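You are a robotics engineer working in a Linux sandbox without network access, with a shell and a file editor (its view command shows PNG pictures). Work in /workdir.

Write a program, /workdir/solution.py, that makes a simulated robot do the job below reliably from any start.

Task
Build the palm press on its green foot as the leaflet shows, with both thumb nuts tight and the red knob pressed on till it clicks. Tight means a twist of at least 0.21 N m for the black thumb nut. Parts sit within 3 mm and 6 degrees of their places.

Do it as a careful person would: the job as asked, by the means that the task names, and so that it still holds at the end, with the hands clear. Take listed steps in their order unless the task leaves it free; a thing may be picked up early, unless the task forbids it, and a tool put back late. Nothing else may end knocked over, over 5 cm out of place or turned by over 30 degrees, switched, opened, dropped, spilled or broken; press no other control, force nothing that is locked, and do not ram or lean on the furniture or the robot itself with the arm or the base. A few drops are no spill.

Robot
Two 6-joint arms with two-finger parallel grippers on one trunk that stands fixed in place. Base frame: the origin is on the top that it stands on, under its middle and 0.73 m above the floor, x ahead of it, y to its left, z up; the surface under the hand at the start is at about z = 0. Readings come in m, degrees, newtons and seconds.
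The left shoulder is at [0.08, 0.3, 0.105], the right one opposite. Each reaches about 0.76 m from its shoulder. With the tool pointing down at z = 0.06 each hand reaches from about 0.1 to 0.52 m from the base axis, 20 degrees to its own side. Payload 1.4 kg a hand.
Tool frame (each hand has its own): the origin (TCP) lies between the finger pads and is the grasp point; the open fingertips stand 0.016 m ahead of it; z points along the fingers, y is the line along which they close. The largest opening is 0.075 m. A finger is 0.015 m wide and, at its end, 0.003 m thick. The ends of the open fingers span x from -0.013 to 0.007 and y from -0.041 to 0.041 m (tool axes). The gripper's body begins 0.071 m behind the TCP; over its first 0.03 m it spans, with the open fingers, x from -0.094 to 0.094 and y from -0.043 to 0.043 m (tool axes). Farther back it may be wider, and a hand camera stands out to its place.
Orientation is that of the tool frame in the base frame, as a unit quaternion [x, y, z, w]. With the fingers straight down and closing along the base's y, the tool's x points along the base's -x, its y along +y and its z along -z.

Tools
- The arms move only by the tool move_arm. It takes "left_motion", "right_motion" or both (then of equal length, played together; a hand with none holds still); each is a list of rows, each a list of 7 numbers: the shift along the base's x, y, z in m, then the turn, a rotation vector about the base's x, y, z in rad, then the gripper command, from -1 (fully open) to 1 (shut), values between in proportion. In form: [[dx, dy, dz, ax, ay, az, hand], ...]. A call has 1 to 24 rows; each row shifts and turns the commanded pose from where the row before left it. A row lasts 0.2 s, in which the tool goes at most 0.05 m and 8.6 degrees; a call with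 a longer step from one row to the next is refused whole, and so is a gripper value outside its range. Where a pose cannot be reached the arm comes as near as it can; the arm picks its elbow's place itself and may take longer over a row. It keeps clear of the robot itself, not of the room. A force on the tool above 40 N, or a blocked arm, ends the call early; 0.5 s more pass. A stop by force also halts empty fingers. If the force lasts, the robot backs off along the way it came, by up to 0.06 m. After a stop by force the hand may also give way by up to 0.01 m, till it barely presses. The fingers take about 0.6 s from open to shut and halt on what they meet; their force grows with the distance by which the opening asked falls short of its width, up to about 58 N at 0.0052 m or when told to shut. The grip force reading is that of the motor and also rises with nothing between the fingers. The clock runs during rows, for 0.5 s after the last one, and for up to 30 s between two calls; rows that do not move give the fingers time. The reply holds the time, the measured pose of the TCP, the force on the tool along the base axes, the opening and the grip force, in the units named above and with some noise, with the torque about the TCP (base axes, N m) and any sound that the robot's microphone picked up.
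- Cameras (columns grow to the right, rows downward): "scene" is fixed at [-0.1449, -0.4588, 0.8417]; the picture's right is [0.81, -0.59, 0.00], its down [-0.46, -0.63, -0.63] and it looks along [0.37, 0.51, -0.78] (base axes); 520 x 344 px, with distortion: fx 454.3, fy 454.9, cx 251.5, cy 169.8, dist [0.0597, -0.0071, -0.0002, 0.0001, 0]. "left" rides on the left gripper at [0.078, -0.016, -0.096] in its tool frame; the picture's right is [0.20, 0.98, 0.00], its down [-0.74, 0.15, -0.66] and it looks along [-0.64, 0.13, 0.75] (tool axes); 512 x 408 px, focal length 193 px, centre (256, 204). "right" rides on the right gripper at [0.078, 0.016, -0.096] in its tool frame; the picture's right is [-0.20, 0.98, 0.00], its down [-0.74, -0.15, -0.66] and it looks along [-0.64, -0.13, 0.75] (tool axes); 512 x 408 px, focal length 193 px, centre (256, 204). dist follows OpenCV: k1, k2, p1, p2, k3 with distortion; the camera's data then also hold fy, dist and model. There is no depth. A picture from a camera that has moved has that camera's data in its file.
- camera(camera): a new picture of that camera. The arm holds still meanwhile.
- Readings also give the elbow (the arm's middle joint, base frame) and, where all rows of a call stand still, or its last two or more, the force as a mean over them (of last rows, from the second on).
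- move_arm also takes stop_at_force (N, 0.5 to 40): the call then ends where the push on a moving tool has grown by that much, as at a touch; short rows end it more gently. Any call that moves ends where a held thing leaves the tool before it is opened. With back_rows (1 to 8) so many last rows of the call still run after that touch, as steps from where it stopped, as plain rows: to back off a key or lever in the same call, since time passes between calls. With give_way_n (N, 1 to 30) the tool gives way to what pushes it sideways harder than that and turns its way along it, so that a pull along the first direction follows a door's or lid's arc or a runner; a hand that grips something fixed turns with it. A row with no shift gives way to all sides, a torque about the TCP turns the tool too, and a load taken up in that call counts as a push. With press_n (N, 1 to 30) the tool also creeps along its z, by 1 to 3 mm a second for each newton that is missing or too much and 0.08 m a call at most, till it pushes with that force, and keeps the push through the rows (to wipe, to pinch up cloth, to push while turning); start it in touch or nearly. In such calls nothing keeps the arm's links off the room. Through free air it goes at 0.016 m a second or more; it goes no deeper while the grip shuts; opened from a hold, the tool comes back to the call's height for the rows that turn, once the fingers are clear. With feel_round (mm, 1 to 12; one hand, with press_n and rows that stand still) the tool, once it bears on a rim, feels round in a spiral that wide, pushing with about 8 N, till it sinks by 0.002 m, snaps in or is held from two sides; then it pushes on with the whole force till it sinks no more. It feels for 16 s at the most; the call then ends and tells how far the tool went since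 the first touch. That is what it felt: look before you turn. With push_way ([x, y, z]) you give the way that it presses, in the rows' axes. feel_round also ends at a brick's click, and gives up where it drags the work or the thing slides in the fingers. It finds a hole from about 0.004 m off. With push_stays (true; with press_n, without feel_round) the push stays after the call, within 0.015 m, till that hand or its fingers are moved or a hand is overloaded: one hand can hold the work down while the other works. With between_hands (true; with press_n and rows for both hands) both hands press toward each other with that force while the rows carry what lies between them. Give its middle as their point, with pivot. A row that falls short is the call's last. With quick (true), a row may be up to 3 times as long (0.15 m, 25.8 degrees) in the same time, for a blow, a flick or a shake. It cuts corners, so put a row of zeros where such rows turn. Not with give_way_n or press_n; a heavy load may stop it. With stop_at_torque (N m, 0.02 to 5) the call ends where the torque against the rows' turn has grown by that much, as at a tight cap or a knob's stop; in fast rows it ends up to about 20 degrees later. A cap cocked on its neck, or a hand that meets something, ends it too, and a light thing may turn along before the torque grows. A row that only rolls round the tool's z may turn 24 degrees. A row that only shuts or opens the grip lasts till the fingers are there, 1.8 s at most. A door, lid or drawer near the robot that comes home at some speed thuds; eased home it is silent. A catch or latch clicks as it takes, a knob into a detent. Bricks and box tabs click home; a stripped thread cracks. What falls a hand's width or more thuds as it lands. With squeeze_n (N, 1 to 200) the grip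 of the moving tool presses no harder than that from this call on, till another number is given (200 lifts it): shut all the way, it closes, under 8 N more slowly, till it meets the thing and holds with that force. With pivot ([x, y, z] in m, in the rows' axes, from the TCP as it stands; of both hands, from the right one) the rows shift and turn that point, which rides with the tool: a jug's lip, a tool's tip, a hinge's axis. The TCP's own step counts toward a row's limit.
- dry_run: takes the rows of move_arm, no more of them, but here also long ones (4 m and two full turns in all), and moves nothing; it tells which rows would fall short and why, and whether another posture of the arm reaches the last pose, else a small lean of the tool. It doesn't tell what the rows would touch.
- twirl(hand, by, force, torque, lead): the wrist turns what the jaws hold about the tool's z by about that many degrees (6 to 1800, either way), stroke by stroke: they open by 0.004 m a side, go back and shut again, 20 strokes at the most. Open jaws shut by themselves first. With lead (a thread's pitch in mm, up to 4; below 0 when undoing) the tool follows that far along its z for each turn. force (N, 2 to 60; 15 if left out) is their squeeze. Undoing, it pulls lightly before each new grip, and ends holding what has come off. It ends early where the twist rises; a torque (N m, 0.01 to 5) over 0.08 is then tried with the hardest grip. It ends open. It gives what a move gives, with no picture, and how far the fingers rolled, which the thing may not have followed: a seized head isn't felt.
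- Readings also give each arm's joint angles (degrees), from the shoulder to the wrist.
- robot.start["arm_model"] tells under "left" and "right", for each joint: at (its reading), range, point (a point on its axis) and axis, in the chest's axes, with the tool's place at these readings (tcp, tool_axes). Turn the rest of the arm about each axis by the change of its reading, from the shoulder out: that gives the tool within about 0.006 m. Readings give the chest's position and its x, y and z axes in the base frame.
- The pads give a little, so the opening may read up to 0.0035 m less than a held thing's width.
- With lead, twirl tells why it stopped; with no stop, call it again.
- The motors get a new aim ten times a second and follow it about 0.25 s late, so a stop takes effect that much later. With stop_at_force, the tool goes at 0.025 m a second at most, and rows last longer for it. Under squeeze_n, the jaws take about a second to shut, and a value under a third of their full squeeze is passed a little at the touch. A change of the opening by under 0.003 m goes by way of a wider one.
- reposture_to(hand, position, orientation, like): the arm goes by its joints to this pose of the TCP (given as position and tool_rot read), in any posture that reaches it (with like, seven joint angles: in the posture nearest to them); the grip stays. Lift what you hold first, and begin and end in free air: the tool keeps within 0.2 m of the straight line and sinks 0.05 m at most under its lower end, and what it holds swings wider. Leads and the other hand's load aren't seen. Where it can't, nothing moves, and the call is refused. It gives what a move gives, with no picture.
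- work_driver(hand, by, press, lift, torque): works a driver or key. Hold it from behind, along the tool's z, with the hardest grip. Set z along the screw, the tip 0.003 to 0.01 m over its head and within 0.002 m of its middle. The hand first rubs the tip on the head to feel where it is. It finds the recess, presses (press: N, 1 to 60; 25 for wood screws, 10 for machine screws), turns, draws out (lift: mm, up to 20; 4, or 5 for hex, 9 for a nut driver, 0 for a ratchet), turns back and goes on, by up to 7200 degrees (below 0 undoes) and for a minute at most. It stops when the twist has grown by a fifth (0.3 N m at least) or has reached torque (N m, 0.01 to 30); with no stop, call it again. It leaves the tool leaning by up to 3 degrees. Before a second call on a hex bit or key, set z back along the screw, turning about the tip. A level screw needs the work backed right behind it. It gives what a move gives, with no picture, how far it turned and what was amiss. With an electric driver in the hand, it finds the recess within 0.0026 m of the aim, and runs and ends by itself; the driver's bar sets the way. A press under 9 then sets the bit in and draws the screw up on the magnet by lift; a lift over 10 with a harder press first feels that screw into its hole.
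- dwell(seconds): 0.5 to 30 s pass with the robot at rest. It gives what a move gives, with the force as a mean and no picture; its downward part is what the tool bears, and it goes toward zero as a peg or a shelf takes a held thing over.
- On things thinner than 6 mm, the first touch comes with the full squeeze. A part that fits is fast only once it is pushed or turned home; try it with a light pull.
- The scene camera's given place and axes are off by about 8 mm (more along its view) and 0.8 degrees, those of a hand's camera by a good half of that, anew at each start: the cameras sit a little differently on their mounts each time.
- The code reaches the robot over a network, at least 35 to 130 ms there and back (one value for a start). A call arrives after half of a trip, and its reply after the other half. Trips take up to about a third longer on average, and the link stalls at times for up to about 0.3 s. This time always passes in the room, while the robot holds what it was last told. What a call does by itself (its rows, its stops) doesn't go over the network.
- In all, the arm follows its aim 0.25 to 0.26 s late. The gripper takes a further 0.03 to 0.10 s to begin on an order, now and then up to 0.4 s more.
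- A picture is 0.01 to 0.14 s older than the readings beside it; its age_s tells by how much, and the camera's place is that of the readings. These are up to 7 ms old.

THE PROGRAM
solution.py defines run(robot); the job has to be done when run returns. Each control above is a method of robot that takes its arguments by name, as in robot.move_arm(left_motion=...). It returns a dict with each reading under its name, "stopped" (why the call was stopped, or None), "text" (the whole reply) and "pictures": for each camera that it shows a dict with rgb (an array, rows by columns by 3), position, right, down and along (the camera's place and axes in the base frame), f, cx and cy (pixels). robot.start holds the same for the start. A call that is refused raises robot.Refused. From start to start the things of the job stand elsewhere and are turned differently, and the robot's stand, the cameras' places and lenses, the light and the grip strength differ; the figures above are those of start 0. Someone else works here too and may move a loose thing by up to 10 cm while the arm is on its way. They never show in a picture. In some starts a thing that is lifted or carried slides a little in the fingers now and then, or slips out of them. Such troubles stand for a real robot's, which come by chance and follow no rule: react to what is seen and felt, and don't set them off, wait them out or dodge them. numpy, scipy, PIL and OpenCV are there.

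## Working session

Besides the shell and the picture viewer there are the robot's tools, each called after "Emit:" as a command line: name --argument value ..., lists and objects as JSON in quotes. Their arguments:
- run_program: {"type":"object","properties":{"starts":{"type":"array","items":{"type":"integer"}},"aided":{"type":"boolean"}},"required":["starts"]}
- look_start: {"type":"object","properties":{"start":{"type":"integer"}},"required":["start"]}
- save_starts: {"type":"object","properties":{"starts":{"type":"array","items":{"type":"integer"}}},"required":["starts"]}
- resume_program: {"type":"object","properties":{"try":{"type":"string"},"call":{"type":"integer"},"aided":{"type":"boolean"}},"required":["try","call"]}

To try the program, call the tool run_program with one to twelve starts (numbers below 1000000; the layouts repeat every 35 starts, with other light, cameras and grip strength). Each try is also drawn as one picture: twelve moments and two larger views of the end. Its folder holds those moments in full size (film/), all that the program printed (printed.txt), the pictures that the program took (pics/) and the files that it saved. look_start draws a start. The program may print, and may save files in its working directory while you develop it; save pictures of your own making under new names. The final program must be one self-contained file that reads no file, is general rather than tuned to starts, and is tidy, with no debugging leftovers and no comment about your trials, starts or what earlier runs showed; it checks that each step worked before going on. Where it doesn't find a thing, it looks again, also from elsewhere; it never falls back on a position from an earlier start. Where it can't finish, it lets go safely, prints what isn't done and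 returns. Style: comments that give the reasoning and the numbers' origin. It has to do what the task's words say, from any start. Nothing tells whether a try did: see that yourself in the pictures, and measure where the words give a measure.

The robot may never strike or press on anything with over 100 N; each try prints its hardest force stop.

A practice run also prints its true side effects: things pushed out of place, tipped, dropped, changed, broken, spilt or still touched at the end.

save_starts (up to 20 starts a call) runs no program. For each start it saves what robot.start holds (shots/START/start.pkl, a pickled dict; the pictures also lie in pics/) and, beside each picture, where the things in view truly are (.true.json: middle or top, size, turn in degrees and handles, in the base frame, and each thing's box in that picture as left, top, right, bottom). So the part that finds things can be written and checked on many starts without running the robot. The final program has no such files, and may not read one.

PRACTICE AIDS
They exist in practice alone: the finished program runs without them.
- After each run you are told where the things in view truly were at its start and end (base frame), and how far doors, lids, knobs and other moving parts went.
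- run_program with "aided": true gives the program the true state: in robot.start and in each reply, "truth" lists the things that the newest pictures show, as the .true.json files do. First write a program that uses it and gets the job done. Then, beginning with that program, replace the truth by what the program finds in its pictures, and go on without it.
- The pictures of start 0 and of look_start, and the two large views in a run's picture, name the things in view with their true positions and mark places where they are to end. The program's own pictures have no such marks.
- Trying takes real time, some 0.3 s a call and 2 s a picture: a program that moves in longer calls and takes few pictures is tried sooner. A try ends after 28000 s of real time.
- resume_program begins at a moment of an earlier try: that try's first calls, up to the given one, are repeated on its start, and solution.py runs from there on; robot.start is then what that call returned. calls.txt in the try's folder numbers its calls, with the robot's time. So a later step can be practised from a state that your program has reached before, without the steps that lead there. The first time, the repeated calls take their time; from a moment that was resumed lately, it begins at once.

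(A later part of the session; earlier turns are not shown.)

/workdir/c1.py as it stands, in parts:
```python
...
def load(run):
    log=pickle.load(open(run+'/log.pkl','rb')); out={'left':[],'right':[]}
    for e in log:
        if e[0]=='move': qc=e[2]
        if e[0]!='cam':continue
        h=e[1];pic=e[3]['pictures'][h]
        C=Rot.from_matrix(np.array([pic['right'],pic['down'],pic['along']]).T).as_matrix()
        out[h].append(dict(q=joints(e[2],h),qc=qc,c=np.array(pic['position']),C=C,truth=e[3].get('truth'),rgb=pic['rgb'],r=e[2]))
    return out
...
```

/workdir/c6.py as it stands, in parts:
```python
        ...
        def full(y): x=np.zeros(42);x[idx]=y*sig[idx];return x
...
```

View /workdir/tmp/m1.png

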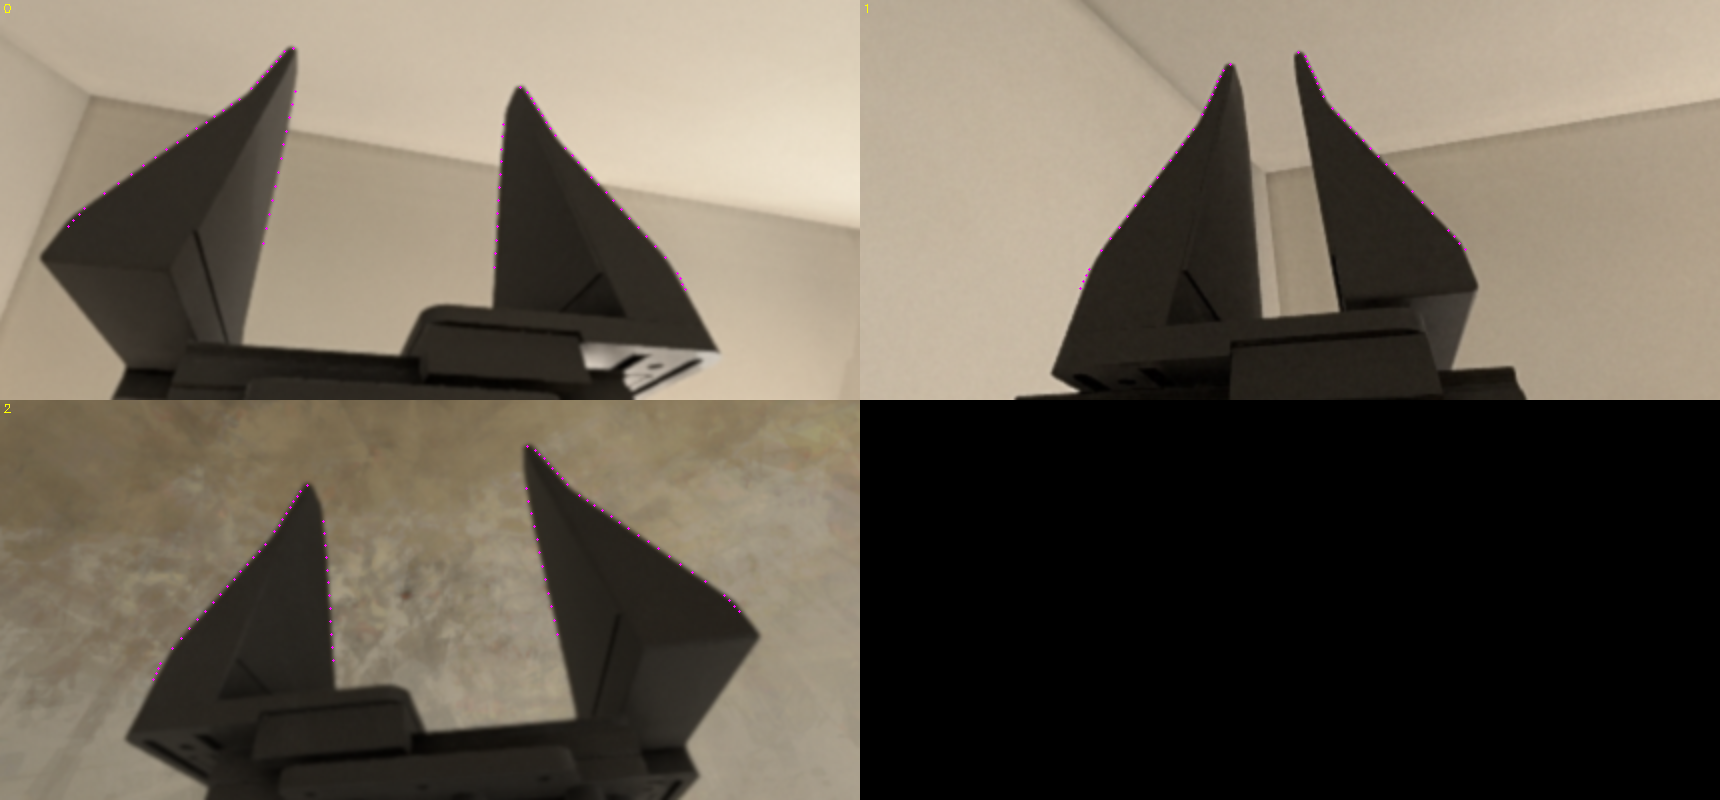

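```bash
cd /workdir; mkdir -p src
cat > src/a_geometry.py <<'E'
"""Build the palm press: die, two sleeves, bridge, two thumb nuts, spring, ram, knob.

The fits are about half a millimetre wide, while the arms are soft, sticky and read
several degrees wrong. So each arm first calibrates itself by looking at the foot, the
parts are found in those same pictures, and every part is measured again by the hand's
camera before it is gripped and before it is put in.

Units are m, rad, N and s. A pose is a 4 x 4 matrix. "The room" is the base frame, pinned
to the foot where that was first seen.
"""
import itertools

import cv2
import numpy as np
from scipy.spatial.transform import Rotation

MM = 1e-3
DEG = np.pi / 180
UP = np.array([0.0, 0.0, 1.0])


class Failed(Exception):
    """A step did not work out; the text says what was seen or felt."""


# ---------------------------------------------------------------- geometry

def turn(vector):
    """The rotation matrix of a rotation vector."""
    return cv2.Rodrigues(np.array(vector, float))[0]


def turn_of(matrix):
    """The rotation vector of a rotation matrix or a pose."""
    return Rotation.from_matrix(matrix[:3, :3]).as_rotvec()


def pose(place=(0, 0, 0), axes=None):
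    result = np.eye(4)
    result[:3, 3] = place
    if axes is not None:
        result[:3, :3] = axes
    return result


def inverse(frame):
    return pose(-frame[:3, 3] @ frame[:3, :3], frame[:3, :3].T)


def carry(frame, points):
    """Points given in a frame, as seen from outside it."""
    return np.asarray(points) @ frame[:3, :3].T + frame[:3, 3]


def step(six):
    """The pose of a shift and a rotation vector."""
    return pose(six[:3], turn(six[3:]))


def step_between(first, second):
    """The six numbers for which first @ step(six) is second."""
    change = inverse(first) @ second
    return np.r_[change[:3, 3], turn_of(change)]


def raised(frame, height):
    return pose(height * UP) @ frame


def blend(first, second, share):
    return first @ step(share * step_between(first, second))


def norm(vector):
    return np.linalg.norm(vector, axis=-1)


def hand_axes(heading, tilt, lean=0.0):
    """Fingers down, swung forward by tilt toward the heading, and sideways by lean."""
    return (turn(heading * UP) @ turn([lean, 0, 0]) @ turn([0, -tilt, 0])
            @ np.diag([-1.0, 1.0, -1.0]))


E
cat > src/b_shapes.py <<'E'
# ---------------------------------------------------------------- shapes

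def line_points(start, end, count):
    """Points along a line, each with the line's direction."""
    start, end = np.array(start, float), np.array(end, float)
    shares = np.arange(1, count + 1)[:, None] / (count + 1)
    return np.c_[start + shares * (end - start),
                 np.tile((end - start) / norm(end - start), (count, 1))]


def circle_points(x, y, z, radius):
    """Points round a level circle, about 2.5 mm apart, each with its tangent."""
    angle = np.linspace(0, 2 * np.pi, max(12, int(radius / 0.4 / MM)), endpoint=False)
    cos, sin = np.cos(angle), np.sin(angle)
    return np.c_[x + radius * cos, y + radius * sin, z + 0 * cos, -sin, cos, 0 * cos]


def slab(starts, ways, low, high):
    """Where rays enter and leave the space between two values of one coordinate."""
    one, other = (low - starts) / ways, (high - starts) / ways
    return np.minimum(one, other), np.maximum(one, other)


def outside_distance(*beyond):
    """Signed distance from a solid, given how far points lie beyond each pair of faces."""
    beyond = np.stack(beyond, -1)
    return norm(np.maximum(beyond, 0)) + np.minimum(beyond.max(-1), 0)


SKIN = 0.15 * MM  # solids shrink by this in sight tests, so as not to hide their own edges


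class Round:
    """An upright cylinder, given in mm, with a bore that shows as a circle on its top."""

    def __init__(self, radius, low, high, bore=0, x=0, y=0):
        self.radius, self.low, self.high, self.bore, self.x, self.y = (
            MM * np.array([radius, low, high, bore, x, y]))

    def edges(self, eye):
        x, y, radius = self.x, self.y, self.radius
        found = [circle_points(x, y, z, radius) for z in (self.low, self.high)]
        if self.bore:
            found.append(circle_points(x, y, self.high, self.bore))
        facing = np.arctan2(eye[1] - y, eye[0] - x)
        aside = np.arccos(radius / max(np.hypot(eye[0] - x, eye[1] - y), radius))
        count = max(2, int((self.high - self.low) / (3.5 * MM)))
        for angle in (facing - aside, facing + aside):
            at = x + radius * np.cos(angle), y + radius * np.sin(angle)
            found.append(line_points((*at, self.low), (*at, self.high), count))
        return np.vstack(found)

    def hides(self, points, eye):
        ways = eye - points + 1e-12
        enter, leave = slab(points[:, 2], ways[:, 2], self.low + SKIN, self.high - SKIN)
        off, ways = points[:, :2] - (self.x, self.y), ways[:, :2]
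        a, b = (ways * ways).sum(1), (off * ways).sum(1)
        c = (off * off).sum(1) - (self.radius - SKIN) ** 2
        root = np.sqrt(np.maximum(b * b - a * c, 0))
        enter, leave = np.maximum(enter, (-b - root) / a), np.minimum(leave, (root - b) / a)
        return np.minimum(leave, 1) > np.maximum(enter, 0)

    def distance(self, points):
        x, y, z = points.T
        return outside_distance(np.hypot(x - self.x, y - self.y) - self.radius,
                                np.maximum(z - self.high, self.low - z))


class Block:
    """An upright box about the z axis, given in mm by its half sizes and two heights."""

    def __init__(self, half_x, half_y, low, high):
        self.half_x, self.half_y, self.low, self.high = MM * np.array([half_x, half_y, low, high])

    def edges(self, _eye):
        corners = np.array([(1, 1), (-1, 1), (-1, -1), (1, -1)]) * (self.half_x, self.half_y)
        found = []
        for one, other in zip(corners, np.roll(corners, 1, 0)):
            count = int(norm(one - other) / (4 * MM))
            found += [line_points((*one, z), (*other, z), count) for z in (self.low, self.high)]
            found.append(line_points((*one, self.low), (*one, self.high), 3))
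        return np.vstack(found)

    def hides(self, points, eye):
        enter, leave = slab(points, eye - points + 1e-12,
                            np.array([-self.half_x, -self.half_y, self.low]) + SKIN,
                            np.array([self.half_x, self.half_y, self.high]) - SKIN)
        return np.minimum(leave.min(1), 1) > np.maximum(enter.max(1), 0)

    def distance(self, points):
        x, y, z = points.T
        return outside_distance(abs(x) - self.half_x, abs(y) - self.half_y,
                                np.maximum(z - self.high, self.low - z))


# The kit's dimensions, measured photogrammetrically. Each origin is the middle of the
# underside. Foot and bridge are long along their x.
SHAPES = {
    "foot": [Block(84.9, 44.9, 0.6, 17.9), Round(13.2, 17.8, 17.9)]
    + [Round(3.7, 17.9, 108.3, x=x) for x in (-50, 50)]
    + [Round(3.9, 108.3, 122.4, x=x) for x in (-50, 50)]
    + [Round(5.1, 17.9, 22.1, x=x, y=y) for x in (-74.1, 74.1) for y in (-33, 33)],
    "die": [Round(12.6, 0.4, 20.2, bore=10.3)],
    "sleeve": [Round(11, 0.4, 75, bore=4.5)],
    "bridge": [Block(67.9, 18, 0.4, 16), Round(8.8, 16, 24.2, bore=6.6)]
    + [Round(4.2, 15.9, 16, x=x) for x in (-50, 50)],
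    "nut": [Round(14.7, 5.3, 14.8, bore=3.9), Round(8, 0.4, 5.3)],
    "spring": [Round(11.3, 0.4, 30, bore=9.5)],
    "ram": [Round(5.8, 0.4, 82.2), Round(14, 82.2, 89.6), Round(4.9, 89.6, 100.4)],
    "knob": [Round(11.2, 0.4, 16.3), Round(20.8, 16.3, 25.2)],
}


class Thing:
    """A piece of the kit and where it is believed to be (None while that is unknown)."""

    def __init__(self, kind, frame=None):
        self.kind, self.frame, self.solids = kind, frame, SHAPES[kind]
        self.height = max(solid.high for solid in self.solids)
        self.fitted = False

    @property
    def place(self):
        return self.frame[:3, 3]

    def edges(self, eye):
        """Points on the edges and outlines as seen from the eye, and their tangents."""
        eye = carry(inverse(self.frame), eye)
        found = np.vstack([solid.edges(eye) for solid in self.solids])
        return carry(self.frame, found[:, :3]), found[:, 3:] @ self.frame[:3, :3].T

    def hides(self, points, eye):
        back = inverse(self.frame)
        points, eye = carry(back, points), carry(back, eye)
        return np.any([solid.hides(points, eye) for solid in self.solids], axis=0)

    def distance(self, points):
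        points = carry(inverse(self.frame), points)
        return np.min([solid.distance(points) for solid in self.solids], axis=0)


# A finger is a blade. Its sections in mm, measured with the other hand's camera:
# tool z, least and greatest tool x, and thickness outward from the pad.
FINGER_SECTIONS = MM * np.array([(15.7, -6.3, 5.4, 3.0), (-12, -30, 6, 7.6), (-30, -46, 6, 15.2),
                                 (-44, -66, 6, 21), (-52, -92, 6, 24), (-71, -92, 6, 25)])
# Straight stretches of a finger's outline in its own camera: (x, from the pad, z) in mm.
FINGER_OUTLINE = [((5.39, 0, 15.63), (5.39, 3.04, 15.63), 1),
                  ((5.39, 3.04, 15.63), (5.94, 7.62, -12.02), 10),
                  ((5.94, 7.62, -12.02), (6.03, 23.74, -50.69), 16),
                  ((-6.28, 0, 15.62), (-45.47, 1.78, -30.0), 14)]


def hand_pieces(opening):
    """Fingers, slide plate and motor as convex pieces, 2 x 2 x 2 corners in the tool frame."""
    pieces = []
    for side in (-1, 1):
        rings = [[[(x, side * (opening / 2 + y), z) for x in (least, most)] for y in (0, thick)]
                 for z, least, most, thick in FINGER_SECTIONS]
        pieces += [np.array(pair) for pair in zip(rings, rings[1:])]
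    return pieces + [box_corners((-94, 6), (-43, 43), (-88, -71)),
                     box_corners((-73, -15), (-29, 29), (-195, -88))]


def box_corners(xs, ys, zs):
    return MM * np.array(list(itertools.product(xs, ys, zs)), float).reshape(2, 2, 2, 3)


E
cat > src/c_arm.py <<'E'
# ---------------------------------------------------------------- the arms

# Link lengths as robot.start["arm_model"] gives them. Joints here: yaw, shoulder, elbow,
# wrist pitch, wrist swing and roll, signed alike for both arms. The limits keep 3 degrees
# from the stops.
UPPER_ARM, FOREARM, WRIST = 0.264, np.array([0.245, 0, 0.06]), 0.074
SHOULDER_AHEAD, WRIST_TO_TCP = 0.02, np.array([0.044, 0, 0.1662])
LOWEST = DEG * np.array([-145, -85, 5, -85, -85, -115])
HIGHEST = DEG * np.array([145, 115, 172, 85, 85, 115])
FINGERS_DOWN = hand_axes(0, 0)

# What lies between the readings and the truth, as 5 rows of 6: joint zero errors, the
# camera's error on its mount, the error of the arm's base, flex (rad per N m) and play.
# Typical values and spreads are from calibrating this type of arm on the foot.
USUAL_ERRORS = np.array([np.zeros(6), np.zeros(6), [0, 0, 0, 0, -1.2 * DEG, 0],
                         DEG * np.array([0, 0.045, 0.06, 0.27, 0.4, 0.15]),
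                         DEG * np.array([0.18, 0.05, 0.03, 0.02, 0.05, 0.05])])
ERROR_SPREADS = np.array([DEG * np.array([3, 0.6, 0.6, 2, 2, 4]),
                          [6 * MM] * 3 + [0.4 * DEG] * 3,
                          [25 * MM, 25 * MM, 5 * MM, 0.3 * DEG, 0.5 * DEG, 0.3 * DEG],
                          DEG * np.array([0.001, 0.015, 0.03, 0.07, 0.1, 0.1]),
                          DEG * np.array([0.03, 0.02, 0.02, 0.02, 0.02, 0.02])])


def chain(base, joints):
    """The tool's pose, and a point on each joint's axis with that axis."""
    links = [([0, 0, 0], 2, 0), ([SHOULDER_AHEAD, 0, 0], 1, 0), (UPPER_ARM * UP, 1, np.pi / 2),
             (FOREARM, 1, np.pi / 2), (-WRIST * UP, 0, 0), ([0, 0, 0], 2, 0)]
    place, axes, points, ways = base, np.eye(3), [], []
    for (link, axis, straight), angle in zip(links, joints):
        place = place + axes @ link
        points.append(place)
        ways.append(axes[:, axis])
        axes = axes @ turn(np.eye(3)[axis] * (angle - straight))
    axes = axes @ FINGERS_DOWN
    return pose(place + axes @ WRIST_TO_TCP, axes), np.array(points), np.array(ways)


def jacobian(base, joints):
    """Shift of the TCP and turn of the tool for each joint's turn."""
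    tool, points, ways = chain(base, joints)
    return np.c_[np.cross(ways, tool[:3, 3] - points), ways].T


def unchain(base, tool):
    """The elbow-up joint angles for a pose; one too far away gets a straight elbow."""
    wrist = carry(tool, -WRIST_TO_TCP) - base
    yaw = np.arctan2(wrist[1], wrist[0])
    rest = turn(-yaw * UP) @ tool[:3, :3] @ FINGERS_DOWN
    pitch = np.arctan2(rest[0, 2], rest[2, 2])
    out = np.hypot(*wrist[:2]) - SHOULDER_AHEAD + WRIST * np.sin(pitch)
    up = wrist[2] + WRIST * np.cos(pitch)
    fore = norm(FOREARM)
    cos = (out ** 2 + up ** 2 - UPPER_ARM ** 2 - fore ** 2) / (2 * UPPER_ARM * fore)
    bend = np.arccos(np.clip(cos, -1, 1))
    shoulder = np.arctan2(out, up) - np.arctan2(fore * np.sin(bend),
                                                UPPER_ARM + fore * np.cos(bend))
    elbow = bend + np.arctan2(FOREARM[2], FOREARM[0])
    return np.array([yaw, shoulder, elbow, pitch + np.pi - shoulder - elbow,
                     -np.arcsin(np.clip(rest[1, 2], -1, 1)), np.arctan2(rest[1, 0], rest[1, 1])])


def spare_angle(joints):
    """How far the joints are from their limits; the elbow is kept from going straight."""
    return min((joints - LOWEST).min(), (HIGHEST - joints).min(), joints[2] - 28 * DEG)


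def weight_torques(base, joints):
    """The arm's own weight on each joint; the masses are rough, the fitted flex scales them."""
    tool, points, ways = chain(base, joints)
    masses = np.array([0, 1.5, 1.0, 0.47, 0.4, 0.7])
    middles = np.vstack([(points[:4] + points[1:5]) / 2,
                         points[4] + np.array([[0, 0, 0.02], [0.008, 0, 0.08]]) @ tool[:3, :3].T])
    moments = np.array([masses[i:] @ (middles[i:] - points[i]) for i in range(6)])
    return 9.81 * (ways[:, 1] * moments[:, 0] - ways[:, 0] * moments[:, 1])


class Arm:
    """One arm: its readings, its calibration and the aim that its motors were last given."""

    def __init__(self, robot, name):
        self.robot, self.name = robot, name
        self.side = 1 if name == "left" else -1
        self.base = np.array([0.06, 0.3 * self.side, 0.105])
        self.errors = USUAL_ERRORS.copy()
        self.take_reading(robot.start)
        self.aim = self.joints
        self.grip = -1.0
        self.given_mount = inverse(chain(self.base, self.joints)[0]) @ camera_pose(
            robot.start["pictures"][name])

    def take_reading(self, reply):
        """Joint angles come in steps of 0.1 degree; the TCP's reading (0.1 mm) sharpens them."""
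        self.reply = reply
        yaw, shoulder, _, elbow, pitch, swing, roll = reply[self.name + "_joint angles"]
        joints = DEG * np.array([-self.side * yaw, shoulder, elbow, pitch,
                                 self.side * (swing - 90), self.side * roll])
        miss = reply[self.name + "_position"] - chain(self.base, joints)[0][:3, 3]
        slopes = jacobian(self.base, joints)[:3]
        trust = (0.12 * MM / (0.04 * DEG)) ** 2
        self.joints = joints + slopes.T @ np.linalg.solve(slopes @ slopes.T + trust * np.eye(3),
                                                          miss)
        self.opening = reply[self.name + "_gripper_width"]

    def posture(self):
        """All that the true pose depends on: joints, their load, and the side of their play."""
        return (self.joints, weight_torques(self.base, self.joints),
                np.tanh((self.aim - self.joints) / (0.23 * DEG)))

    def stand(self, errors):
        return pose(self.base) @ step(errors[2]) @ pose(-self.base)

    def tool_at(self, posture, errors):
        joints, load, side = posture
        true_joints = joints + errors[0] + errors[3] * load - errors[4] * side
        return self.stand(errors) @ chain(self.base, true_joints)[0]

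    def mount(self, errors):
        return self.given_mount @ step(errors[1])

    @property
    def tool(self):
        """Where the tool truly is in the room."""
        return self.tool_at(self.posture(), self.errors)

    def joints_for(self, tool):
        """The joint readings at which the tool truly has this pose."""
        joints = unchain(self.base, inverse(self.stand(self.errors)) @ tool)
        return joints - self.errors[0] - self.errors[3] * weight_torques(self.base, joints)

    def send(self, aims, **options):
        """Give the motors one aim per row."""
        for first in range(0, len(aims), 24):
            batch = [np.clip(aim, LOWEST - 2 * DEG, HIGHEST + 2 * DEG)
                     for aim in aims[first:first + 24]]
            tools = [chain(self.base, aim)[0] for aim in [self.aim] + batch]
            rows = [np.r_[after[:3, 3] - before[:3, 3], turn_of(after @ inverse(before)),
                          self.grip].tolist() for before, after in zip(tools, tools[1:])]
            self.take_reading(self.robot.move_arm(**{self.name + "_motion": rows}, **options))
            self.aim = batch[-1]
            if self.reply["stopped"]:
                note('STOPPED', self.reply["stopped"])  #DBG
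                self.aim = self.joints
                raise Failed(f"the {self.name} arm stopped: {self.reply['stopped']}")

    def rows_through(self, corners, pace=1.0):
        """Aims from corner to corner in joint space, within a row's 50 mm and 8.6 degrees."""
        aims = [self.aim]
        for corner in corners:
            start, change = aims[-1], corner - aims[-1]
            speeds = np.array([jacobian(self.base, start + share * change) @ change
                               for share in np.linspace(0, 1, 5)])
            need = max(norm(speeds[:, :3]).max() / 0.046, norm(speeds[:, 3:]).max() / (8 * DEG))
            count = int(need / pace) + 1
            aims += [start + change * (i + 1) / count for i in range(count)]
        return aims[1:]

    def restate_aim(self, joints):
        """Rows are relative; this absolute move makes the motors' aim known."""
        tool = chain(self.base, joints)[0]
        self.take_reading(self.robot.reposture_to(
            hand=self.name, position=tool[:3, 3].tolist(),
            orientation=Rotation.from_matrix(tool[:3, :3]).as_quat().tolist(),
            like=self.reply[self.name + "_joint angles"]))
        self.aim = joints

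    def look(self):
        return View(self, self.robot.camera(camera=self.name)["pictures"][self.name])


E
cat > src/d_vision.py <<'E'
# ---------------------------------------------------------------- pictures

def camera_pose(picture):
    axes = np.column_stack([picture["right"], picture["down"], picture["along"]])
    return pose(picture["position"], Rotation.from_matrix(axes).as_matrix())


def sample(image, pixels, smoothing=cv2.INTER_LINEAR):
    """An image's values at a 2-d array of pixel positions; zero outside it."""
    return cv2.remap(image, pixels.astype(np.float32), None, smoothing)


def ramp(values, zero_at, one_at):
    return np.clip((values - zero_at) / (one_at - zero_at), 0, 1)


class View:
    """A picture from a hand's camera, with the camera's pose in the room."""

    def __init__(self, arm, picture):
        self.arm, self.posture, self.opening = arm, arm.posture(), arm.opening
        self.rgb = np.asarray(picture["rgb"])
        self.focus = picture["f"]
        self.centre = np.array([picture["cx"], picture["cy"]]) - 0.5  # counts pixel middles
        self.foot_fit = None
        self.follow_calibration()

    def follow_calibration(self):
        """Take the pose from the arm's calibration and blank out the hand itself."""
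        mount = self.arm.mount(self.arm.errors)
        self.frame = self.arm.tool_at(self.posture, self.arm.errors) @ mount
        hand = self.outline_mask(hand_pieces(self.opening), mount)
        self.clear = 1 - cv2.dilate(hand, np.ones((7, 7), np.uint8))
        self.clear[:3] = self.clear[-3:] = self.clear[:, :3] = self.clear[:, -3:] = 0

    @property
    def eye(self):
        return self.frame[:3, 3]

    def project(self, points, camera=None):
        """Pixel positions; what lies behind the camera lands far outside the picture."""
        seen = carry(inverse(self.frame if camera is None else camera), points)
        depth = seen[..., 2:]
        pixels = self.centre + self.focus * seen[..., :2] / np.maximum(depth, 0.01)
        return np.where(depth > 0.01, pixels, -1e4)

    def shows(self, points):
        return sample(self.clear, self.project(points)[None], cv2.INTER_NEAREST)[0] > 0

    def outline_mask(self, pieces, camera=None):
        """The pixels covered by some convex pieces, each given by its points."""
        mask = np.zeros(self.rgb.shape[:2], np.uint8)
        for points in pieces:
            pixels = self.project(points.reshape(-1, 3), camera)
            pixels = pixels[pixels[:, 0] > -1e4]
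            if len(pixels):
                cv2.fillConvexPoly(mask, cv2.convexHull(np.rint(pixels).astype(np.int32)), 1)
        return mask

    def smooth(self, blur=0.6):
        return cv2.GaussianBlur(self.rgb.astype(np.float32), (0, 0), blur)

    def tones(self):
        """Brightness, redness and blueness against the bench top, as logarithms.

        Ratios to the bench cancel the camera's colour cast; the last two also ignore shadows.
        """
        red, green, blue = cv2.split(np.log((self.smooth(0.8) + 4) / (self.arm.bench_colour + 4)))
        return green, red - green, blue - green

    def colour(self, name):
        """How much each pixel has the named colour, from 0 to 1."""
        return COLOURS[name](*self.tones()).astype(np.float32)


COLOURS = {
    "green": lambda light, red, blue: ramp(red, -0.2, -0.36),
}


def normals_of(view, camera, points, tangents):
    """Pixel positions of edge points and the unit normals of their edges in the picture."""
    pixels = view.project(points, camera)
    along = view.project(points + 0.1 * MM * tangents, camera) - pixels
    return pixels, along[:, ::-1] * (1, -1) / (norm(along)[:, None] + 1e-12)


def find_edges(image, pixels, normals, reach):
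    """Offset along each normal to the clearest colour step within reach, and its size."""
    offsets = np.arange(-reach - 1, reach + 1.01, 0.5)
    across = pixels[:, None] + offsets[:, None] * normals[:, None]
    along = normals[:, None, ::-1] * (1, -1)
    profile = np.atleast_3d(sum(sample(image, across + k * along, cv2.INTER_CUBIC)
                                for k in (-1, 0, 1)) / 3)
    steps = norm(profile[:, 2:] - profile[:, :-2])
    before, here, after, offsets = steps[:, :-2], steps[:, 1:-1], steps[:, 2:], offsets[2:-2]
    peaks = here * ((here >= before) & (here > after))
    best = np.argmax(peaks * np.exp(-(offsets / reach) ** 2), axis=1)
    at = np.arange(len(pixels)), best
    bend = np.minimum(before[at] - 2 * here[at] + after[at], -1e-6)
    return offsets[best] + np.clip(0.25 * (before[at] - after[at]) / bend, -0.5, 0.5), peaks[at]


def visible_edges(view, thing, others=()):
    """The thing's edge points and tangents that nothing hides in this view."""
    points, tangents = thing.edges(view.eye)
    seen = view.shows(points)
    for other in (thing, *others):
        if seen.any():
            seen[seen] = ~other.hides(points[seen], view.eye)
    return points[seen], tangents[seen]


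def edge_equations(view, image, camera, points, tangents, reach):
    """Normal equations for the camera step that lays the points onto the picture's edges.

    Also returns each point's weight: near 1 on a clear edge that is already met, else near 0.
    """
    if len(points) == 0:
        return np.zeros((6, 6)), np.zeros(6), np.zeros(0)
    pixels, normals = normals_of(view, camera, points, tangents)
    offsets, sizes = find_edges(image, pixels, normals, reach)
    # Grain makes steps of up to about 3 grey levels.
    support = sizes ** 2 / (sizes ** 2 + 6 ** 2) / (1 + (offsets / (0.3 * reach)) ** 2) ** 2
    # Edges under 2.5 pixels apart blur into one another.
    apart = pixels[:, None] - pixels
    ahead = abs(np.einsum("ijk,ik->ij", apart, normals))
    beside = abs(np.einsum("ijk,ik->ij", apart, normals[:, ::-1] * (1, -1)))
    crowded = ((ahead > 0.6) & (ahead < 2.5) & (beside < 1.5)).any(1)
    # Neighbouring points err together, so each counts as good to 0.3 of the reach only.
    weights = support * np.where(crowded, 0.1, 1) / (0.3 * reach) ** 2
    seen = carry(inverse(camera), points)
    slopes = np.c_[normals, -(normals * seen[:, :2]).sum(1) / seen[:, 2]]
    slopes *= view.focus / seen[:, 2:]
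    slopes = np.c_[-slopes, np.cross(slopes, seen)]
    return slopes.T @ (slopes * weights[:, None]), slopes.T @ (weights * offsets), support


def fit_camera(view, image, edges, start, spreads, reaches):
    """Move a camera from its start pose, held there by the spreads, till the edges match.

    Returns the pose, the information that the picture alone gives, and the points' weights.
    """
    camera, hold = start, np.diag(1 / np.square(spreads))
    for reach in reaches:
        information, pull, support = edge_equations(view, image, camera, *edges, reach)
        camera = camera @ step(np.linalg.solve(information + hold,
                                               pull + hold @ step_between(camera, start)))
    return camera, information, support


def best_shift(evidence, mask, reach):
    """The shift in pixels that lays a mask over the most evidence, which is signed."""
    padded = np.pad(evidence.astype(np.float32), reach)
    scores = cv2.matchTemplate(padded, mask.astype(np.float32), cv2.TM_CCORR)
    return np.array(cv2.minMaxLoc(scores)[3]) - reach


class Plan:
    """A top-down grid over the bench; rows run along x, columns along y."""

    def __init__(self, least, most, cell):
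        self.least, self.cell = np.array(least), cell
        self.places = np.stack(np.meshgrid(*(np.arange(a, b, cell) for a, b in zip(least, most)),
                                           indexing="ij"), -1)

    def pixels(self, view, height):
        return view.project(np.dstack([self.places, np.full(self.places.shape[:2], height)]))

    def offsets(self, reach):
        """The x and y of the cells of a square kernel."""
        count = int(np.ceil(reach / self.cell))
        return self.cell * np.mgrid[-count:count + 1, -count:count + 1]


def mean_under(image, kernel):
    kernel = kernel.astype(np.float32)
    return cv2.filter2D(image.astype(np.float32), -1, kernel / kernel.sum(),
                        borderType=cv2.BORDER_CONSTANT)


E
cat > src/e_calibration.py <<'E'
# ---------------------------------------------------------------- calibration

def measure_bench_colour(arm, views):
    """Most of what lies just before the robot is bare bench, so the median is its colour."""
    plan, colours = Plan((0.1, -0.4), (0.4, 0.4), 5 * MM), []
    for view in views:
        pixels = plan.pixels(view, 0)
        colours.append(sample(view.rgb, pixels)[sample(view.clear, pixels) > 0])
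    arm.bench_colour = np.median(np.vstack(colours), axis=0).astype(np.float32)


def fit_fingers(arm, views):
    """Find the camera on its mount from the outline of the open fingers.

    The fingers are dark and keep still while the background changes, so a bright
    percentile over the views shows them against a plain ground.
    """
    view = views[0]
    image = np.percentile([each.rgb for each in views], 75, axis=0).astype(np.float32)
    image = cv2.GaussianBlur(image, (0, 0), 0.6)
    grey = image.mean(2).astype(np.uint8)
    dark = grey < cv2.threshold(grey, 0, 1, cv2.THRESH_OTSU)[0]
    edges = np.vstack([line_points(*(MM * np.array([start, end]) + (0, view.opening / 2, 0))
                                   * (1, side, 1), count)
                       for start, end, count in FINGER_OUTLINE for side in (-1, 1)])
    fits = []
    for nearer in (-8 * MM, 0, 8 * MM):
        start = arm.given_mount @ pose(nearer * UP)
        mask = view.outline_mask(hand_pieces(view.opening), start)
        shift = best_shift(dark - 0.5, mask, 45)
        # The middle of a finger is about 0.1 m from the lens.
        start = start @ pose([*(-shift * 0.1 / view.focus), 0])
        fits.append(fit_camera(view, image, (edges[:, :3], edges[:, 3:]), start, ERROR_SPREADS[1],
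                               (16, 12, 9, 6, 4, 3, 2, 2)))
    mount, information, support = max(fits, key=lambda fit: fit[2].mean())
    note('fingers', arm.name, support.mean(), step_between(arm.given_mount, mount) / ([MM] * 3 + [DEG] * 3))  #DBG
    arm.finger_fit = mount, information
    arm.errors[1] = step_between(arm.given_mount, mount)


def spot_foot(views):
    """The foot, to within the uncalibrated arms' 3 cm: the one green plate of its size."""
    plan, best, found = Plan((0.0, -0.65), (0.55, 0.65), 4 * MM), 0.55, None
    plate, (x, y) = SHAPES["foot"][0], plan.offsets(0.125)
    for view in views:
        green = sample(view.colour("green") * view.clear, plan.pixels(view, plate.high))
        for heading in DEG * np.arange(0, 180, 10):
            cos, sin = np.cos(heading), np.sin(heading)
            beyond = np.maximum(abs(x * cos + y * sin) - plate.half_x,
                                abs(y * cos - x * sin) - plate.half_y)
            scores = (mean_under(green, beyond < 0)
                      - mean_under(green, (beyond > 10 * MM) & (beyond < 25 * MM)))
            scores[plan.places[..., 0] > 0.42] = 0  # farther out stands the leaflet's drawing
            if scores.max() > best:
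                best, place = scores.max(), plan.places.reshape(-1, 2)[scores.argmax()]
                found = Thing("foot", pose([*place, 0], turn(heading * UP)))
    note('foot', best, found and found.frame[:2])  #DBG
    return found


def match_foot_roughly(view, foot):
    """Bring a view that may be 30 pixels off to within one or two, by the green outline."""
    green = view.colour("green")
    plate = Thing("foot", foot.frame)
    plate.solids = plate.solids[:1]
    shift = best_shift((green - 0.5) * view.clear,
                       view.outline_mask([plate.edges(view.eye)[0]]), 40)
    middle = view.project(foot.place) - view.centre
    expected, seen = np.r_[middle, view.focus], np.r_[middle + shift, view.focus]
    view.frame = view.frame @ pose(axes=turn(np.cross(seen / norm(seen),
                                                      expected / norm(expected))))
    points, tangents = visible_edges(view, plate)
    inside = cv2.erode(view.outline_mask([plate.edges(view.eye)[0]]), np.ones((5, 5), np.uint8))
    if len(points):
        rim = sample(inside, view.project(points)[None], cv2.INTER_NEAREST)[0] == 0
        view.frame = fit_camera(view, 100 * green, (points[rim], tangents[rim]), view.frame,
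                                [10 * MM] * 3 + [4 * DEG] * 3, (16, 12, 9, 6, 4))[0]


def match_foot(view, foot, others=()):
    """Measure the camera's pose against the foot's edges; keep it if enough of them match."""
    camera, information, support = fit_camera(
        view, view.smooth(), visible_edges(view, foot, others), view.frame,
        [5 * MM] * 3 + [2 * DEG] * 3, (4, 3, 3, 2, 2, 2))
    good = support.sum() > max(40, 0.3 * len(support))
    view.foot_fit = (camera, information) if good else None
    view.dbg = round(support.sum()), len(support)  #DBG


def whitener(information, floor):
    """Turns a pose's error into standard deviations, allowing for a floor of other errors."""
    spread = np.linalg.inv(information + np.eye(6)) + np.diag(np.square(floor))
    return np.linalg.cholesky(np.linalg.inv(spread)).T


def fit_errors(arm, views):
    """Fit the arm's errors to its views of the foot and of its own fingers.

    Returns how many views agree with the result.
    """
    views = [view for view in views if view.foot_fit]
    # The error model leaves about 0.3 mm and 0.08 degrees unexplained.
    scales = [whitener(view.foot_fit[1], [0.3 * MM] * 3 + [0.08 * DEG] * 3) for view in views]
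    finger_scale = whitener(arm.finger_fit[1], [0.2 * MM] * 3 + [0.1 * DEG] * 3)

    def misses(scores):
        errors = USUAL_ERRORS + ERROR_SPREADS * scores.reshape(5, 6)
        mount = arm.mount(errors)
        return np.array([finger_scale @ step_between(arm.finger_fit[0], mount)] + [
            scale @ step_between(view.foot_fit[0], arm.tool_at(view.posture, errors) @ mount)
            for view, scale in zip(views, scales)])

    scores = ((arm.errors - USUAL_ERRORS) / ERROR_SPREADS).ravel()
    for _ in range(3):
        miss = misses(scores)
        slopes = np.array([(misses(scores + 0.01 * unit) - miss).ravel() / 0.01
                           for unit in np.eye(30)]).T
        weights = np.ones(len(miss))
        for _ in range(8):  # reweighting drops a view that has locked onto the wrong edges
            weighted = slopes.T * np.repeat(weights, 6)
            change = -np.linalg.solve(weighted @ slopes + np.eye(30),
                                      weighted @ miss.ravel() + scores)
            left = np.square(miss + (slopes @ change).reshape(-1, 6)).sum(1)
            weights = 1 / (1 + (left / max(15, 2 * np.median(left))) ** 2)
        scores = scores + change
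    arm.errors = USUAL_ERRORS + ERROR_SPREADS * scores.reshape(5, 6)
    note('errors', arm.name, left.round(0), [v.dbg for v in views], 'prior', (scores ** 2).sum())  #DBG
    return int((left[1:] < 25).sum())


def calibrate(arm, views, foot):
    """Calibrate an arm from its views; returns how many of them bear the result out."""
    measure_bench_colour(arm, views)
    fit_fingers(arm, views)
    for rough in (True, False, False):
        for view in views:
            view.follow_calibration()
            if rough:
                match_foot_roughly(view, foot)
            match_foot(view, foot)
        agreeing = fit_errors(arm, views)
    for view in views:
        view.follow_calibration()
    return agreeing


def viewpoints(arm, target, count, avoid=(), lowest=0.175):
    """Joint angles, as unlike as can be, from which the camera has the target in full view.

    The hand stays above everything on the bench and short of the leaflets.
    """
    bearing = np.arctan2(*(target - arm.base)[1::-1])
    options = []
    for roll, tilt, lean, height, column in itertools.product(
            DEG * np.arange(-90, 91, 30), DEG * np.array([5, 15, 25, 40]),
            DEG * np.array([-20, 0, 20]), (lowest, lowest + 0.05), (-0.45, 0, 0.45)):
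        axes = hand_axes(bearing, tilt, lean) @ turn(roll * UP)
        camera = pose(height * UP, axes) @ arm.given_mount
        # The fingers fill the picture from just above its middle down; aim above them.
        ray = camera[:3, :3] @ [column, -0.6, 1]
        if ray[2] > -0.6 * norm(ray):
            continue
        spot = camera[:3, 3] + ray * (target[2] - camera[2, 3]) / ray[2]
        tool = pose(target - spot + height * UP, axes)
        joints = arm.joints_for(tool)
        front = carry(tool, np.vstack(hand_pieces(0.075)).reshape(-1, 3))[:, 0].max()
        if (spare_angle(joints) > 0 and front < max(target[0] + 0.06, 0.44) and tool[0, 3] > 0.14
                and arm.side * tool[1, 3] > -0.14):
            options.append(joints)
    chosen = list(avoid) or options[:1]
    while options and len(chosen) < len(avoid) + count:
        # Roll spans three times the range of the other joints, so it is scaled down.
        gaps = norm((np.array(options)[:, None] - chosen) * (1, 1, 1, 1, 1, 0.4)).min(1)
        chosen.append(options.pop(int(gaps.argmax())))
    return sorted(chosen[len(avoid):], key=lambda joints: joints[5])


E
cat > dev.py <<'E'


# ======== development wrapper
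import pickle as _pk, time as _time, os as _os, traceback as _tb
np.set_printoptions(precision=3, suppress=True, linewidth=200)
_LOG = []; _T0 = _time.time(); _NOTES = [None]; _TRUTH = {}; _CLOCK = [0]
def note(*a):
    s = '[%d %.0fs] ' % (len(_LOG) - 1, _CLOCK[0]) + ' '.join('%.3f' % x if isinstance(x, (float, np.floating)) else str(x).replace('\n', '') for x in a)
    if _NOTES[0]: _NOTES[0].write(s + '\n'); _NOTES[0].flush()
    else: print(s)
class _Rec:
    def __init__(s, r): s._r = r; s.start = r.start; s.Refused = r.Refused; _LOG.append(('start', {}, r.start)); s.truth = r.start.get('truth')
    def __reduce__(s): return (str, ('robot',))
    def __getattr__(s, n):
        def f(**k):
            try: r = getattr(s._r, n)(**k)
            except s.Refused as e:
                _LOG.append((n, k, str(e))); note('REFUSED', n, e); raise
            _LOG.append((n, k, r)); _CLOCK[0] = r.get('clock', _CLOCK[0]); s.truth = r.get('truth')
            extra = {a: b for a, b in r.items() if b and not a.startswith(('left', 'right', 'chest')) and a not in ('text', 'clock', 'pictures', 'truth', 'taken')}
            if extra: note('REPLY', n, extra)
            return r
        return f
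_run = run
def run(robot):
    _NOTES[0] = open('notes.txt', 'w')
    try: _run(_Rec(robot))
    except BaseException:
        note(_tb.format_exc().replace('\n', ' | ')); print(_tb.format_exc()[-500:])
    finally:
        note('END real', _time.time() - _T0, 'cpu', _time.process_time()); _pk.dump(_LOG, open('log.pkl', 'wb'))
E
cat > build.py <<'E'
import sys,glob
mode=sys.argv[1]
s=''.join(open(f).read() for f in sorted(glob.glob('/workdir/src/*.py')))
if mode=='final':
    open('/workdir/solution.py','w').write('\n'.join(l for l in s.split('\n') if '#DBG' not in l).rstrip()+'\n')
else:
    s+=''.join(open(f).read() for f in sys.argv[2:])+open('/workdir/dev.py').read()
    open('/workdir/sol_dev.py','w').write(s)
    if mode=='dev': open('/workdir/solution.py','w').write(s)
E
cat > e1.py <<'E'
def lookout(arm, heading):
    return DEG * np.array([heading * arm.side, -15, 97, 80, 0, 0])
def run(robot):
    arms=[Arm(robot,n) for n in ('left','right')]; views=[]
    for arm in arms:
        arm.send(arm.rows_through([arm.joints+DEG*np.array([0,-10,0,3,0,0]),lookout(arm,0)]))
        note((arm.joints-arm.aim)/DEG); arm.restate_aim(lookout(arm,-2)); note((arm.joints-arm.aim)/DEG)
        for h in (-50,-15,20):
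            arm.send(arm.rows_through([lookout(arm,h)])+[lookout(arm,h)]); views.append(arm.look())
        measure_bench_colour(arm,views[-3:])
    foot=spot_foot(views)
    for arm in arms:
        for q in viewpoints(arm,foot.place+0.03*UP,8):
            arm.send(arm.rows_through([q])+[q]); views.append(arm.look())
        arm.send(arm.rows_through([lookout(arm,20)]))
        note(calibrate(arm,[v for v in views if v.arm is arm],foot))
    _pk.dump((arms,views,foot),open('state.pkl','wb')) if 0 else None
E
python3 build.py dev e1.py; cat > t1.py <<'E'
from sol_dev import *
import pickle,time
class R: start=pickle.load(open('shots/0/start.pkl','rb'))
for n in('left','right'):
  a=Arm(R,n)
  for F in ([0.23,0.16,0.03],[0.28,0.01,0.03],[0.28,-0.29,0.03]):
    t=time.time();Q=viewpoints(a,np.array(F),8);print(n,F,time.time()-t,len(Q))
    Q=[lookout(a,20)]+Q+[lookout(a,20)]
    print('  minz',[round(min(chain(a.base,p+(q-p)*s)[0][2,3] for s in np.linspace(0,1,9)),3).item() for p,q in zip(Q,Q[1:])])
  print((np.array(Q)/DEG).round())
E
OMP_NUM_THREADS=1 python3 t1.py
```

```text
left [0.23, 0.16, 0.03] 0.13207244873046875 8
  minz [0.21, 0.173, 0.173, 0.174, 0.134, 0.154, 0.173, 0.173, 0.175]
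left [0.28, 0.01, 0.03] 0.1385648250579834 8
  minz [0.21, 0.174, 0.165, 0.164, 0.161, 0.175, 0.174, 0.171, 0.176]
left [0.28, -0.29, 0.03] 0.1312699317932129 8
  minz [0.211, 0.221, 0.217, 0.174, 0.171, 0.176, 0.176, 0.176, 0.211]
[[ 20. -15.  97.  80.   0.   0.]
 [-60.  11.  81.  48. -22. -84.]
 [-84.   7.  79.  69.   5. -76.]
 [-51.  28.  54.  61. -27.  -1.]
 [-39.  30.  62.  74. -30.  38.]
 [-55.  26.  65.  65.  -7.  47.]
 [-73.  15.  67.  73.  19.  55.]
 [-47.  18.  82.  62. -28.  76.]
 [-64.   3.  83.  68.  -3.  85.]
 [ 20. -15.  97.  80.   0.   0.]]
right [0.23, 0.16, 0.03] 0.13278436660766602 8
  minz [0.177, 0.177, 0.17, 0.176, 0.176, 0.162, 0.177, 0.176, 0.176]
right [0.28, 0.01, 0.03] 0.1379995346069336 8
  minz [0.174, 0.174, 0.174, 0.174, 0.174, 0.139, 0.173, 0.173, 0.175]
right [0.28, -0.29, 0.03] 0.12938618659973145 8
  minz [0.172, 0.172, 0.172, 0.154, 0.173, 0.146, 0.172, 0.168, 0.173]
[[-20. -15.  97.  80.   0.   0.]
 [  4.   1.  92.  83. -20. -90.]
 [ -2. -51. 133.  56. -12. -73.]
 [-40.   8.  92.  82.  24. -50.]
 [ 56.   1.  94.  85. -31. -49.]
 [-66. -48. 127.  85.  36.   4.]
 [ 59. -50. 128.  78. -32.  10.]
 [ 24. -12. 104.  83.  -1.  69.]
 [-11. -46. 131.  57.  24.  88.]
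 [-20. -15.  97.  80.   0.   0.]]
```

```bash
cd /workdir; cat > src/g_motion.py <<'E'
# ---------------------------------------------------------------- moving about

def reachable_near(arm, tool):
    """Joints for the tool's place; where the wrist or the reach run out, it swings outward."""
    across = np.cross(tool[:3, 3] - arm.base, UP)
    for swing in DEG * np.arange(0, 60, 2):
        joints = arm.joints_for(pose(tool[:3, 3],
                                     turn(across / norm(across) * swing) @ tool[:3, :3]))
        if joints[3] <= HIGHEST[3] and joints[2] >= 28 * DEG:
            break
    return np.clip(joints, LOWEST, HIGHEST)


def straight(arm, start, end, spacing=0.02):
    """Joint angles along a straight line between two poses."""
    change = step_between(start, end)
    count = int(max(norm(change[:3]) / spacing, norm(change[3:]) / (7 * DEG))) + 1
    return [reachable_near(arm, blend(start, end, (i + 1) / count)) for i in range(count)]


def route(arm, start, end, height):
    """Joint angles that lead up to a height, round the arm's base, and down to the end.

    The hand turns about the vertical, so that what it carries stays upright, and it turns
    the way round that the roll joint allows.
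    """
    tops = [raised(tool, max(0, height - tool[2, 3])) for tool in (start, end)]
    offsets = np.array([top[:3, 3] - arm.base for top in tops])
    polar = np.c_[norm(offsets[:, :2]), np.arctan2(offsets[:, 1], offsets[:, 0]), offsets[:, 2]]
    by_joints = (reachable_near(arm, tops[1]) - reachable_near(arm, tops[0]))[[0, 5]].sum()
    spin = np.arctan2(end[1, 1], end[0, 1]) - np.arctan2(start[1, 1], start[0, 1])
    spin += 2 * np.pi * np.round((by_joints - spin) / (2 * np.pi))
    rest = turn_of(start[:3, :3].T @ turn(-spin * UP) @ end[:3, :3])
    count = int(max(norm(offsets[1] - offsets[0]) / 0.035,
                    np.hypot(spin, norm(rest)) / (7 * DEG))) + 1
    path = straight(arm, start, tops[0], 0.035)
    for share in np.arange(1, count + 1) / count:
        out, bearing, up = polar[0] + share * (polar[1] - polar[0])
        path.append(reachable_near(arm, pose(
            arm.base + (out * np.cos(bearing), out * np.sin(bearing), up),
            turn(share * spin * UP) @ start[:3, :3] @ turn(share * rest))))
    return path + straight(arm, tops[1], end)


E
python3 - <<'E'
s=open('/workdir/src/c_arm.py').read()
s=s.replace('''    def joints_for(self, tool):''','''    def tool_for(self, joints):
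        """Where the tool truly is at these joint readings."""
        return self.tool_at((joints, weight_torques(self.base, joints), 0), self.errors)

    def joints_for(self, tool):''')
open('/workdir/src/c_arm.py','w').write(s)
s=open('/workdir/e1.py').read()
s=s.replace("arm.send(arm.rows_through([q])+[q])","arm.send(arm.rows_through(route(arm,arm.tool_for(arm.aim),arm.tool_for(q),0.17))+[q])")
s=s.replace("        arm.send(arm.rows_through([lookout(arm,20)]))","        arm.send(arm.rows_through(route(arm,arm.tool_for(arm.aim),arm.tool_for(lookout(arm,20)),0.17)))")
open('/workdir/e1.py','w').write(s)
E
python3 build.py dev e1.py
```

```text
(no output)
```

Emit:
run_program --starts '[6]' --aided true

```text
start 6: the program ran to its end; ended at 86 s after 54 calls; force stops 0; side effects: none; picture: runs/008_start6/film.png
truly, at the start (base frame, m): brass nest die middle [0.424, 0.183, 0.01], turned -109.0 degrees; spacer sleeve middle [0.217, -0.031, 0.038], turned -140.0 degrees; spacer sleeve middle [0.427, 0.049, 0.038], turned -7.0 degrees; green press bridge middle [0.264, -0.184, 0.012], turned 165.0 degrees; return spring middle [0.167, 0.079, 0.008], turned 49.0 degrees; steel ram middle [0.349, 0.135, 0.051], turned -139.0 degrees; black thumb nut middle [0.23, 0.217, 0.008], turned -117.0 degrees; black thumb nut middle [0.355, 0.199, 0.008], turned 28.0 degrees; red palm knob middle [0.26, -0.28, 0.016], turned -120.0 degrees; big plunger middle [0.387, 0.333, 0.016], turned -60.0 degrees; big plunger middle [0.349, 0.333, 0.016], turned -130.0 degrees; short steel spring coils middle [0.387, 0.377, 0.016], slid to 0.0 (shut 0.0, open 0.007); short steel spring middle [0.387, 0.377, 0.009], turned 90.0 degrees; big plunger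 middle [0.311, 0.333, 0.016], turned 160.0 degrees; ram holder middle [0.38, -0.205, 0.019], turned -90.0 degrees; short steel spring coils middle [0.349, 0.377, 0.016], slid to 0.0 (shut 0.0, open 0.007)
truly, at the end (base frame, m): brass nest die middle [0.424, 0.183, 0.01], turned -109.0 degrees; spacer sleeve middle [0.217, -0.031, 0.038], turned -140.0 degrees; spacer sleeve middle [0.427, 0.049, 0.038], turned -7.0 degrees; green press bridge middle [0.264, -0.184, 0.012], turned 165.0 degrees; return spring middle [0.167, 0.079, 0.008], turned 49.0 degrees; steel ram middle [0.349, 0.135, 0.051], turned -139.0 degrees; black thumb nut middle [0.23, 0.217, 0.008], turned -117.0 degrees; black thumb nut middle [0.355, 0.199, 0.008], turned 28.0 degrees; red palm knob middle [0.26, -0.28, 0.016], turned -120.0 degrees; big plunger middle [0.273, 0.333, 0.016], turned 90.0 degrees; big plunger middle [0.311, 0.333, 0.016], turned 160.0 degrees; big plunger middle [0.349, 0.333, 0.016], turned -130.0 degrees; spring and plunger holder middle [0.33, 0.355, 0.006], turned -90.0 degrees; big plunger middle [0.387, 0.333, 0.016], turned -60.0 degrees; ram holder middle [0.38, -0.205, 0.019], turned -90.0 degrees; set of cord locks leaflet middle [0.544, 0.55, 0.133], turned -90.0 degrees
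truly, parts that move: short steel spring coils slides from 0 (shut) to 7 (open) mm: 0 at the start, 0 to 0 on the way, 0 at the end; return spring coils slides from 0 (shut) to 14 (open) mm: 0 at the start, 0 to 0 on the way, 0 at the end
```

```bash
cd /workdir; cat runs/008_start6/notes.txt | cut -c1-420
```

```text
[1 2s] [-0.293  0.288 -1.316  0.098 -0.395  0.699]
[2 2s] [ 0.422  0.309 -0.593  0.097 -0.383  0.496]
[9 10s] [ 0.612 -0.096 -1.065  1.627  0.309 -0.902]
[10 11s] [-0.431 -0.104 -0.519  0.487  0.376 -0.694]
[16 16s] foot 0.858 [[ 0.    -1.     0.     0.264] [ 1.     0.     0.     0.026]]
[35 51s] fingers left 0.909 [ 0.088  2.464  3.126 -0.099  0.185  0.348]
[35 51s] errors left [  1.   8. 159.  24. 211.  66.  31.] [(302, 533), (133, 351), (260, 468), (129, 388), (225, 515), (278, 479)] prior 12.894
[35 51s] errors left [ 0.  3.  2. 62.  2.  4.  2.  7.  2.  2.  2.] [(311, 533), (224, 354), (291, 504), (234, 396), (200, 389), (190, 337), (251, 442), (297, 500), (281, 435), (280, 473)] prior 6.361
[35 51s] errors left [ 1.  2.  1. 60.  3.  3.  2.  1.  2.  2.  1.] [(309, 533), (224, 354), (289, 502), (239, 397), (203, 387), (191, 338), (249, 441), (295, 497), (282, 432), (282, 474)] prior 6.436
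[35 51s] 9
[54 86s] fingers right 0.890 [ 2.356  4.326 12.22  -0.399  0.011 -0.314]
[54 86s] errors right [ 47.  17.  37.   6. 521.  10. 104. 230.] [(330, 481), (251, 438), (259, 495), (173, 525), (279, 447), (142, 455), (131, 379)] prior 31.347
[54 86s] errors right [ 1.  2.  1.  1.  4.  7. 10.  3. 23.  3.  2.] [(298, 452), (262, 401), (332, 481), (271, 438), (324, 498), (328, 520), (311, 451), (239, 424), (267, 448), (243, 395)] prior 9.659
[54 86s] errors right [0. 1. 1. 1. 2. 4. 1. 3. 2. 4. 2.] [(295, 446), (261, 395), (334, 482), (269, 437), (323, 500), (333, 524), (311, 451), (239, 425), (270, 435), (251, 391)] prior 9.040
[54 86s] 10
[54 86s] END real 97.180 cpu 5.954
```

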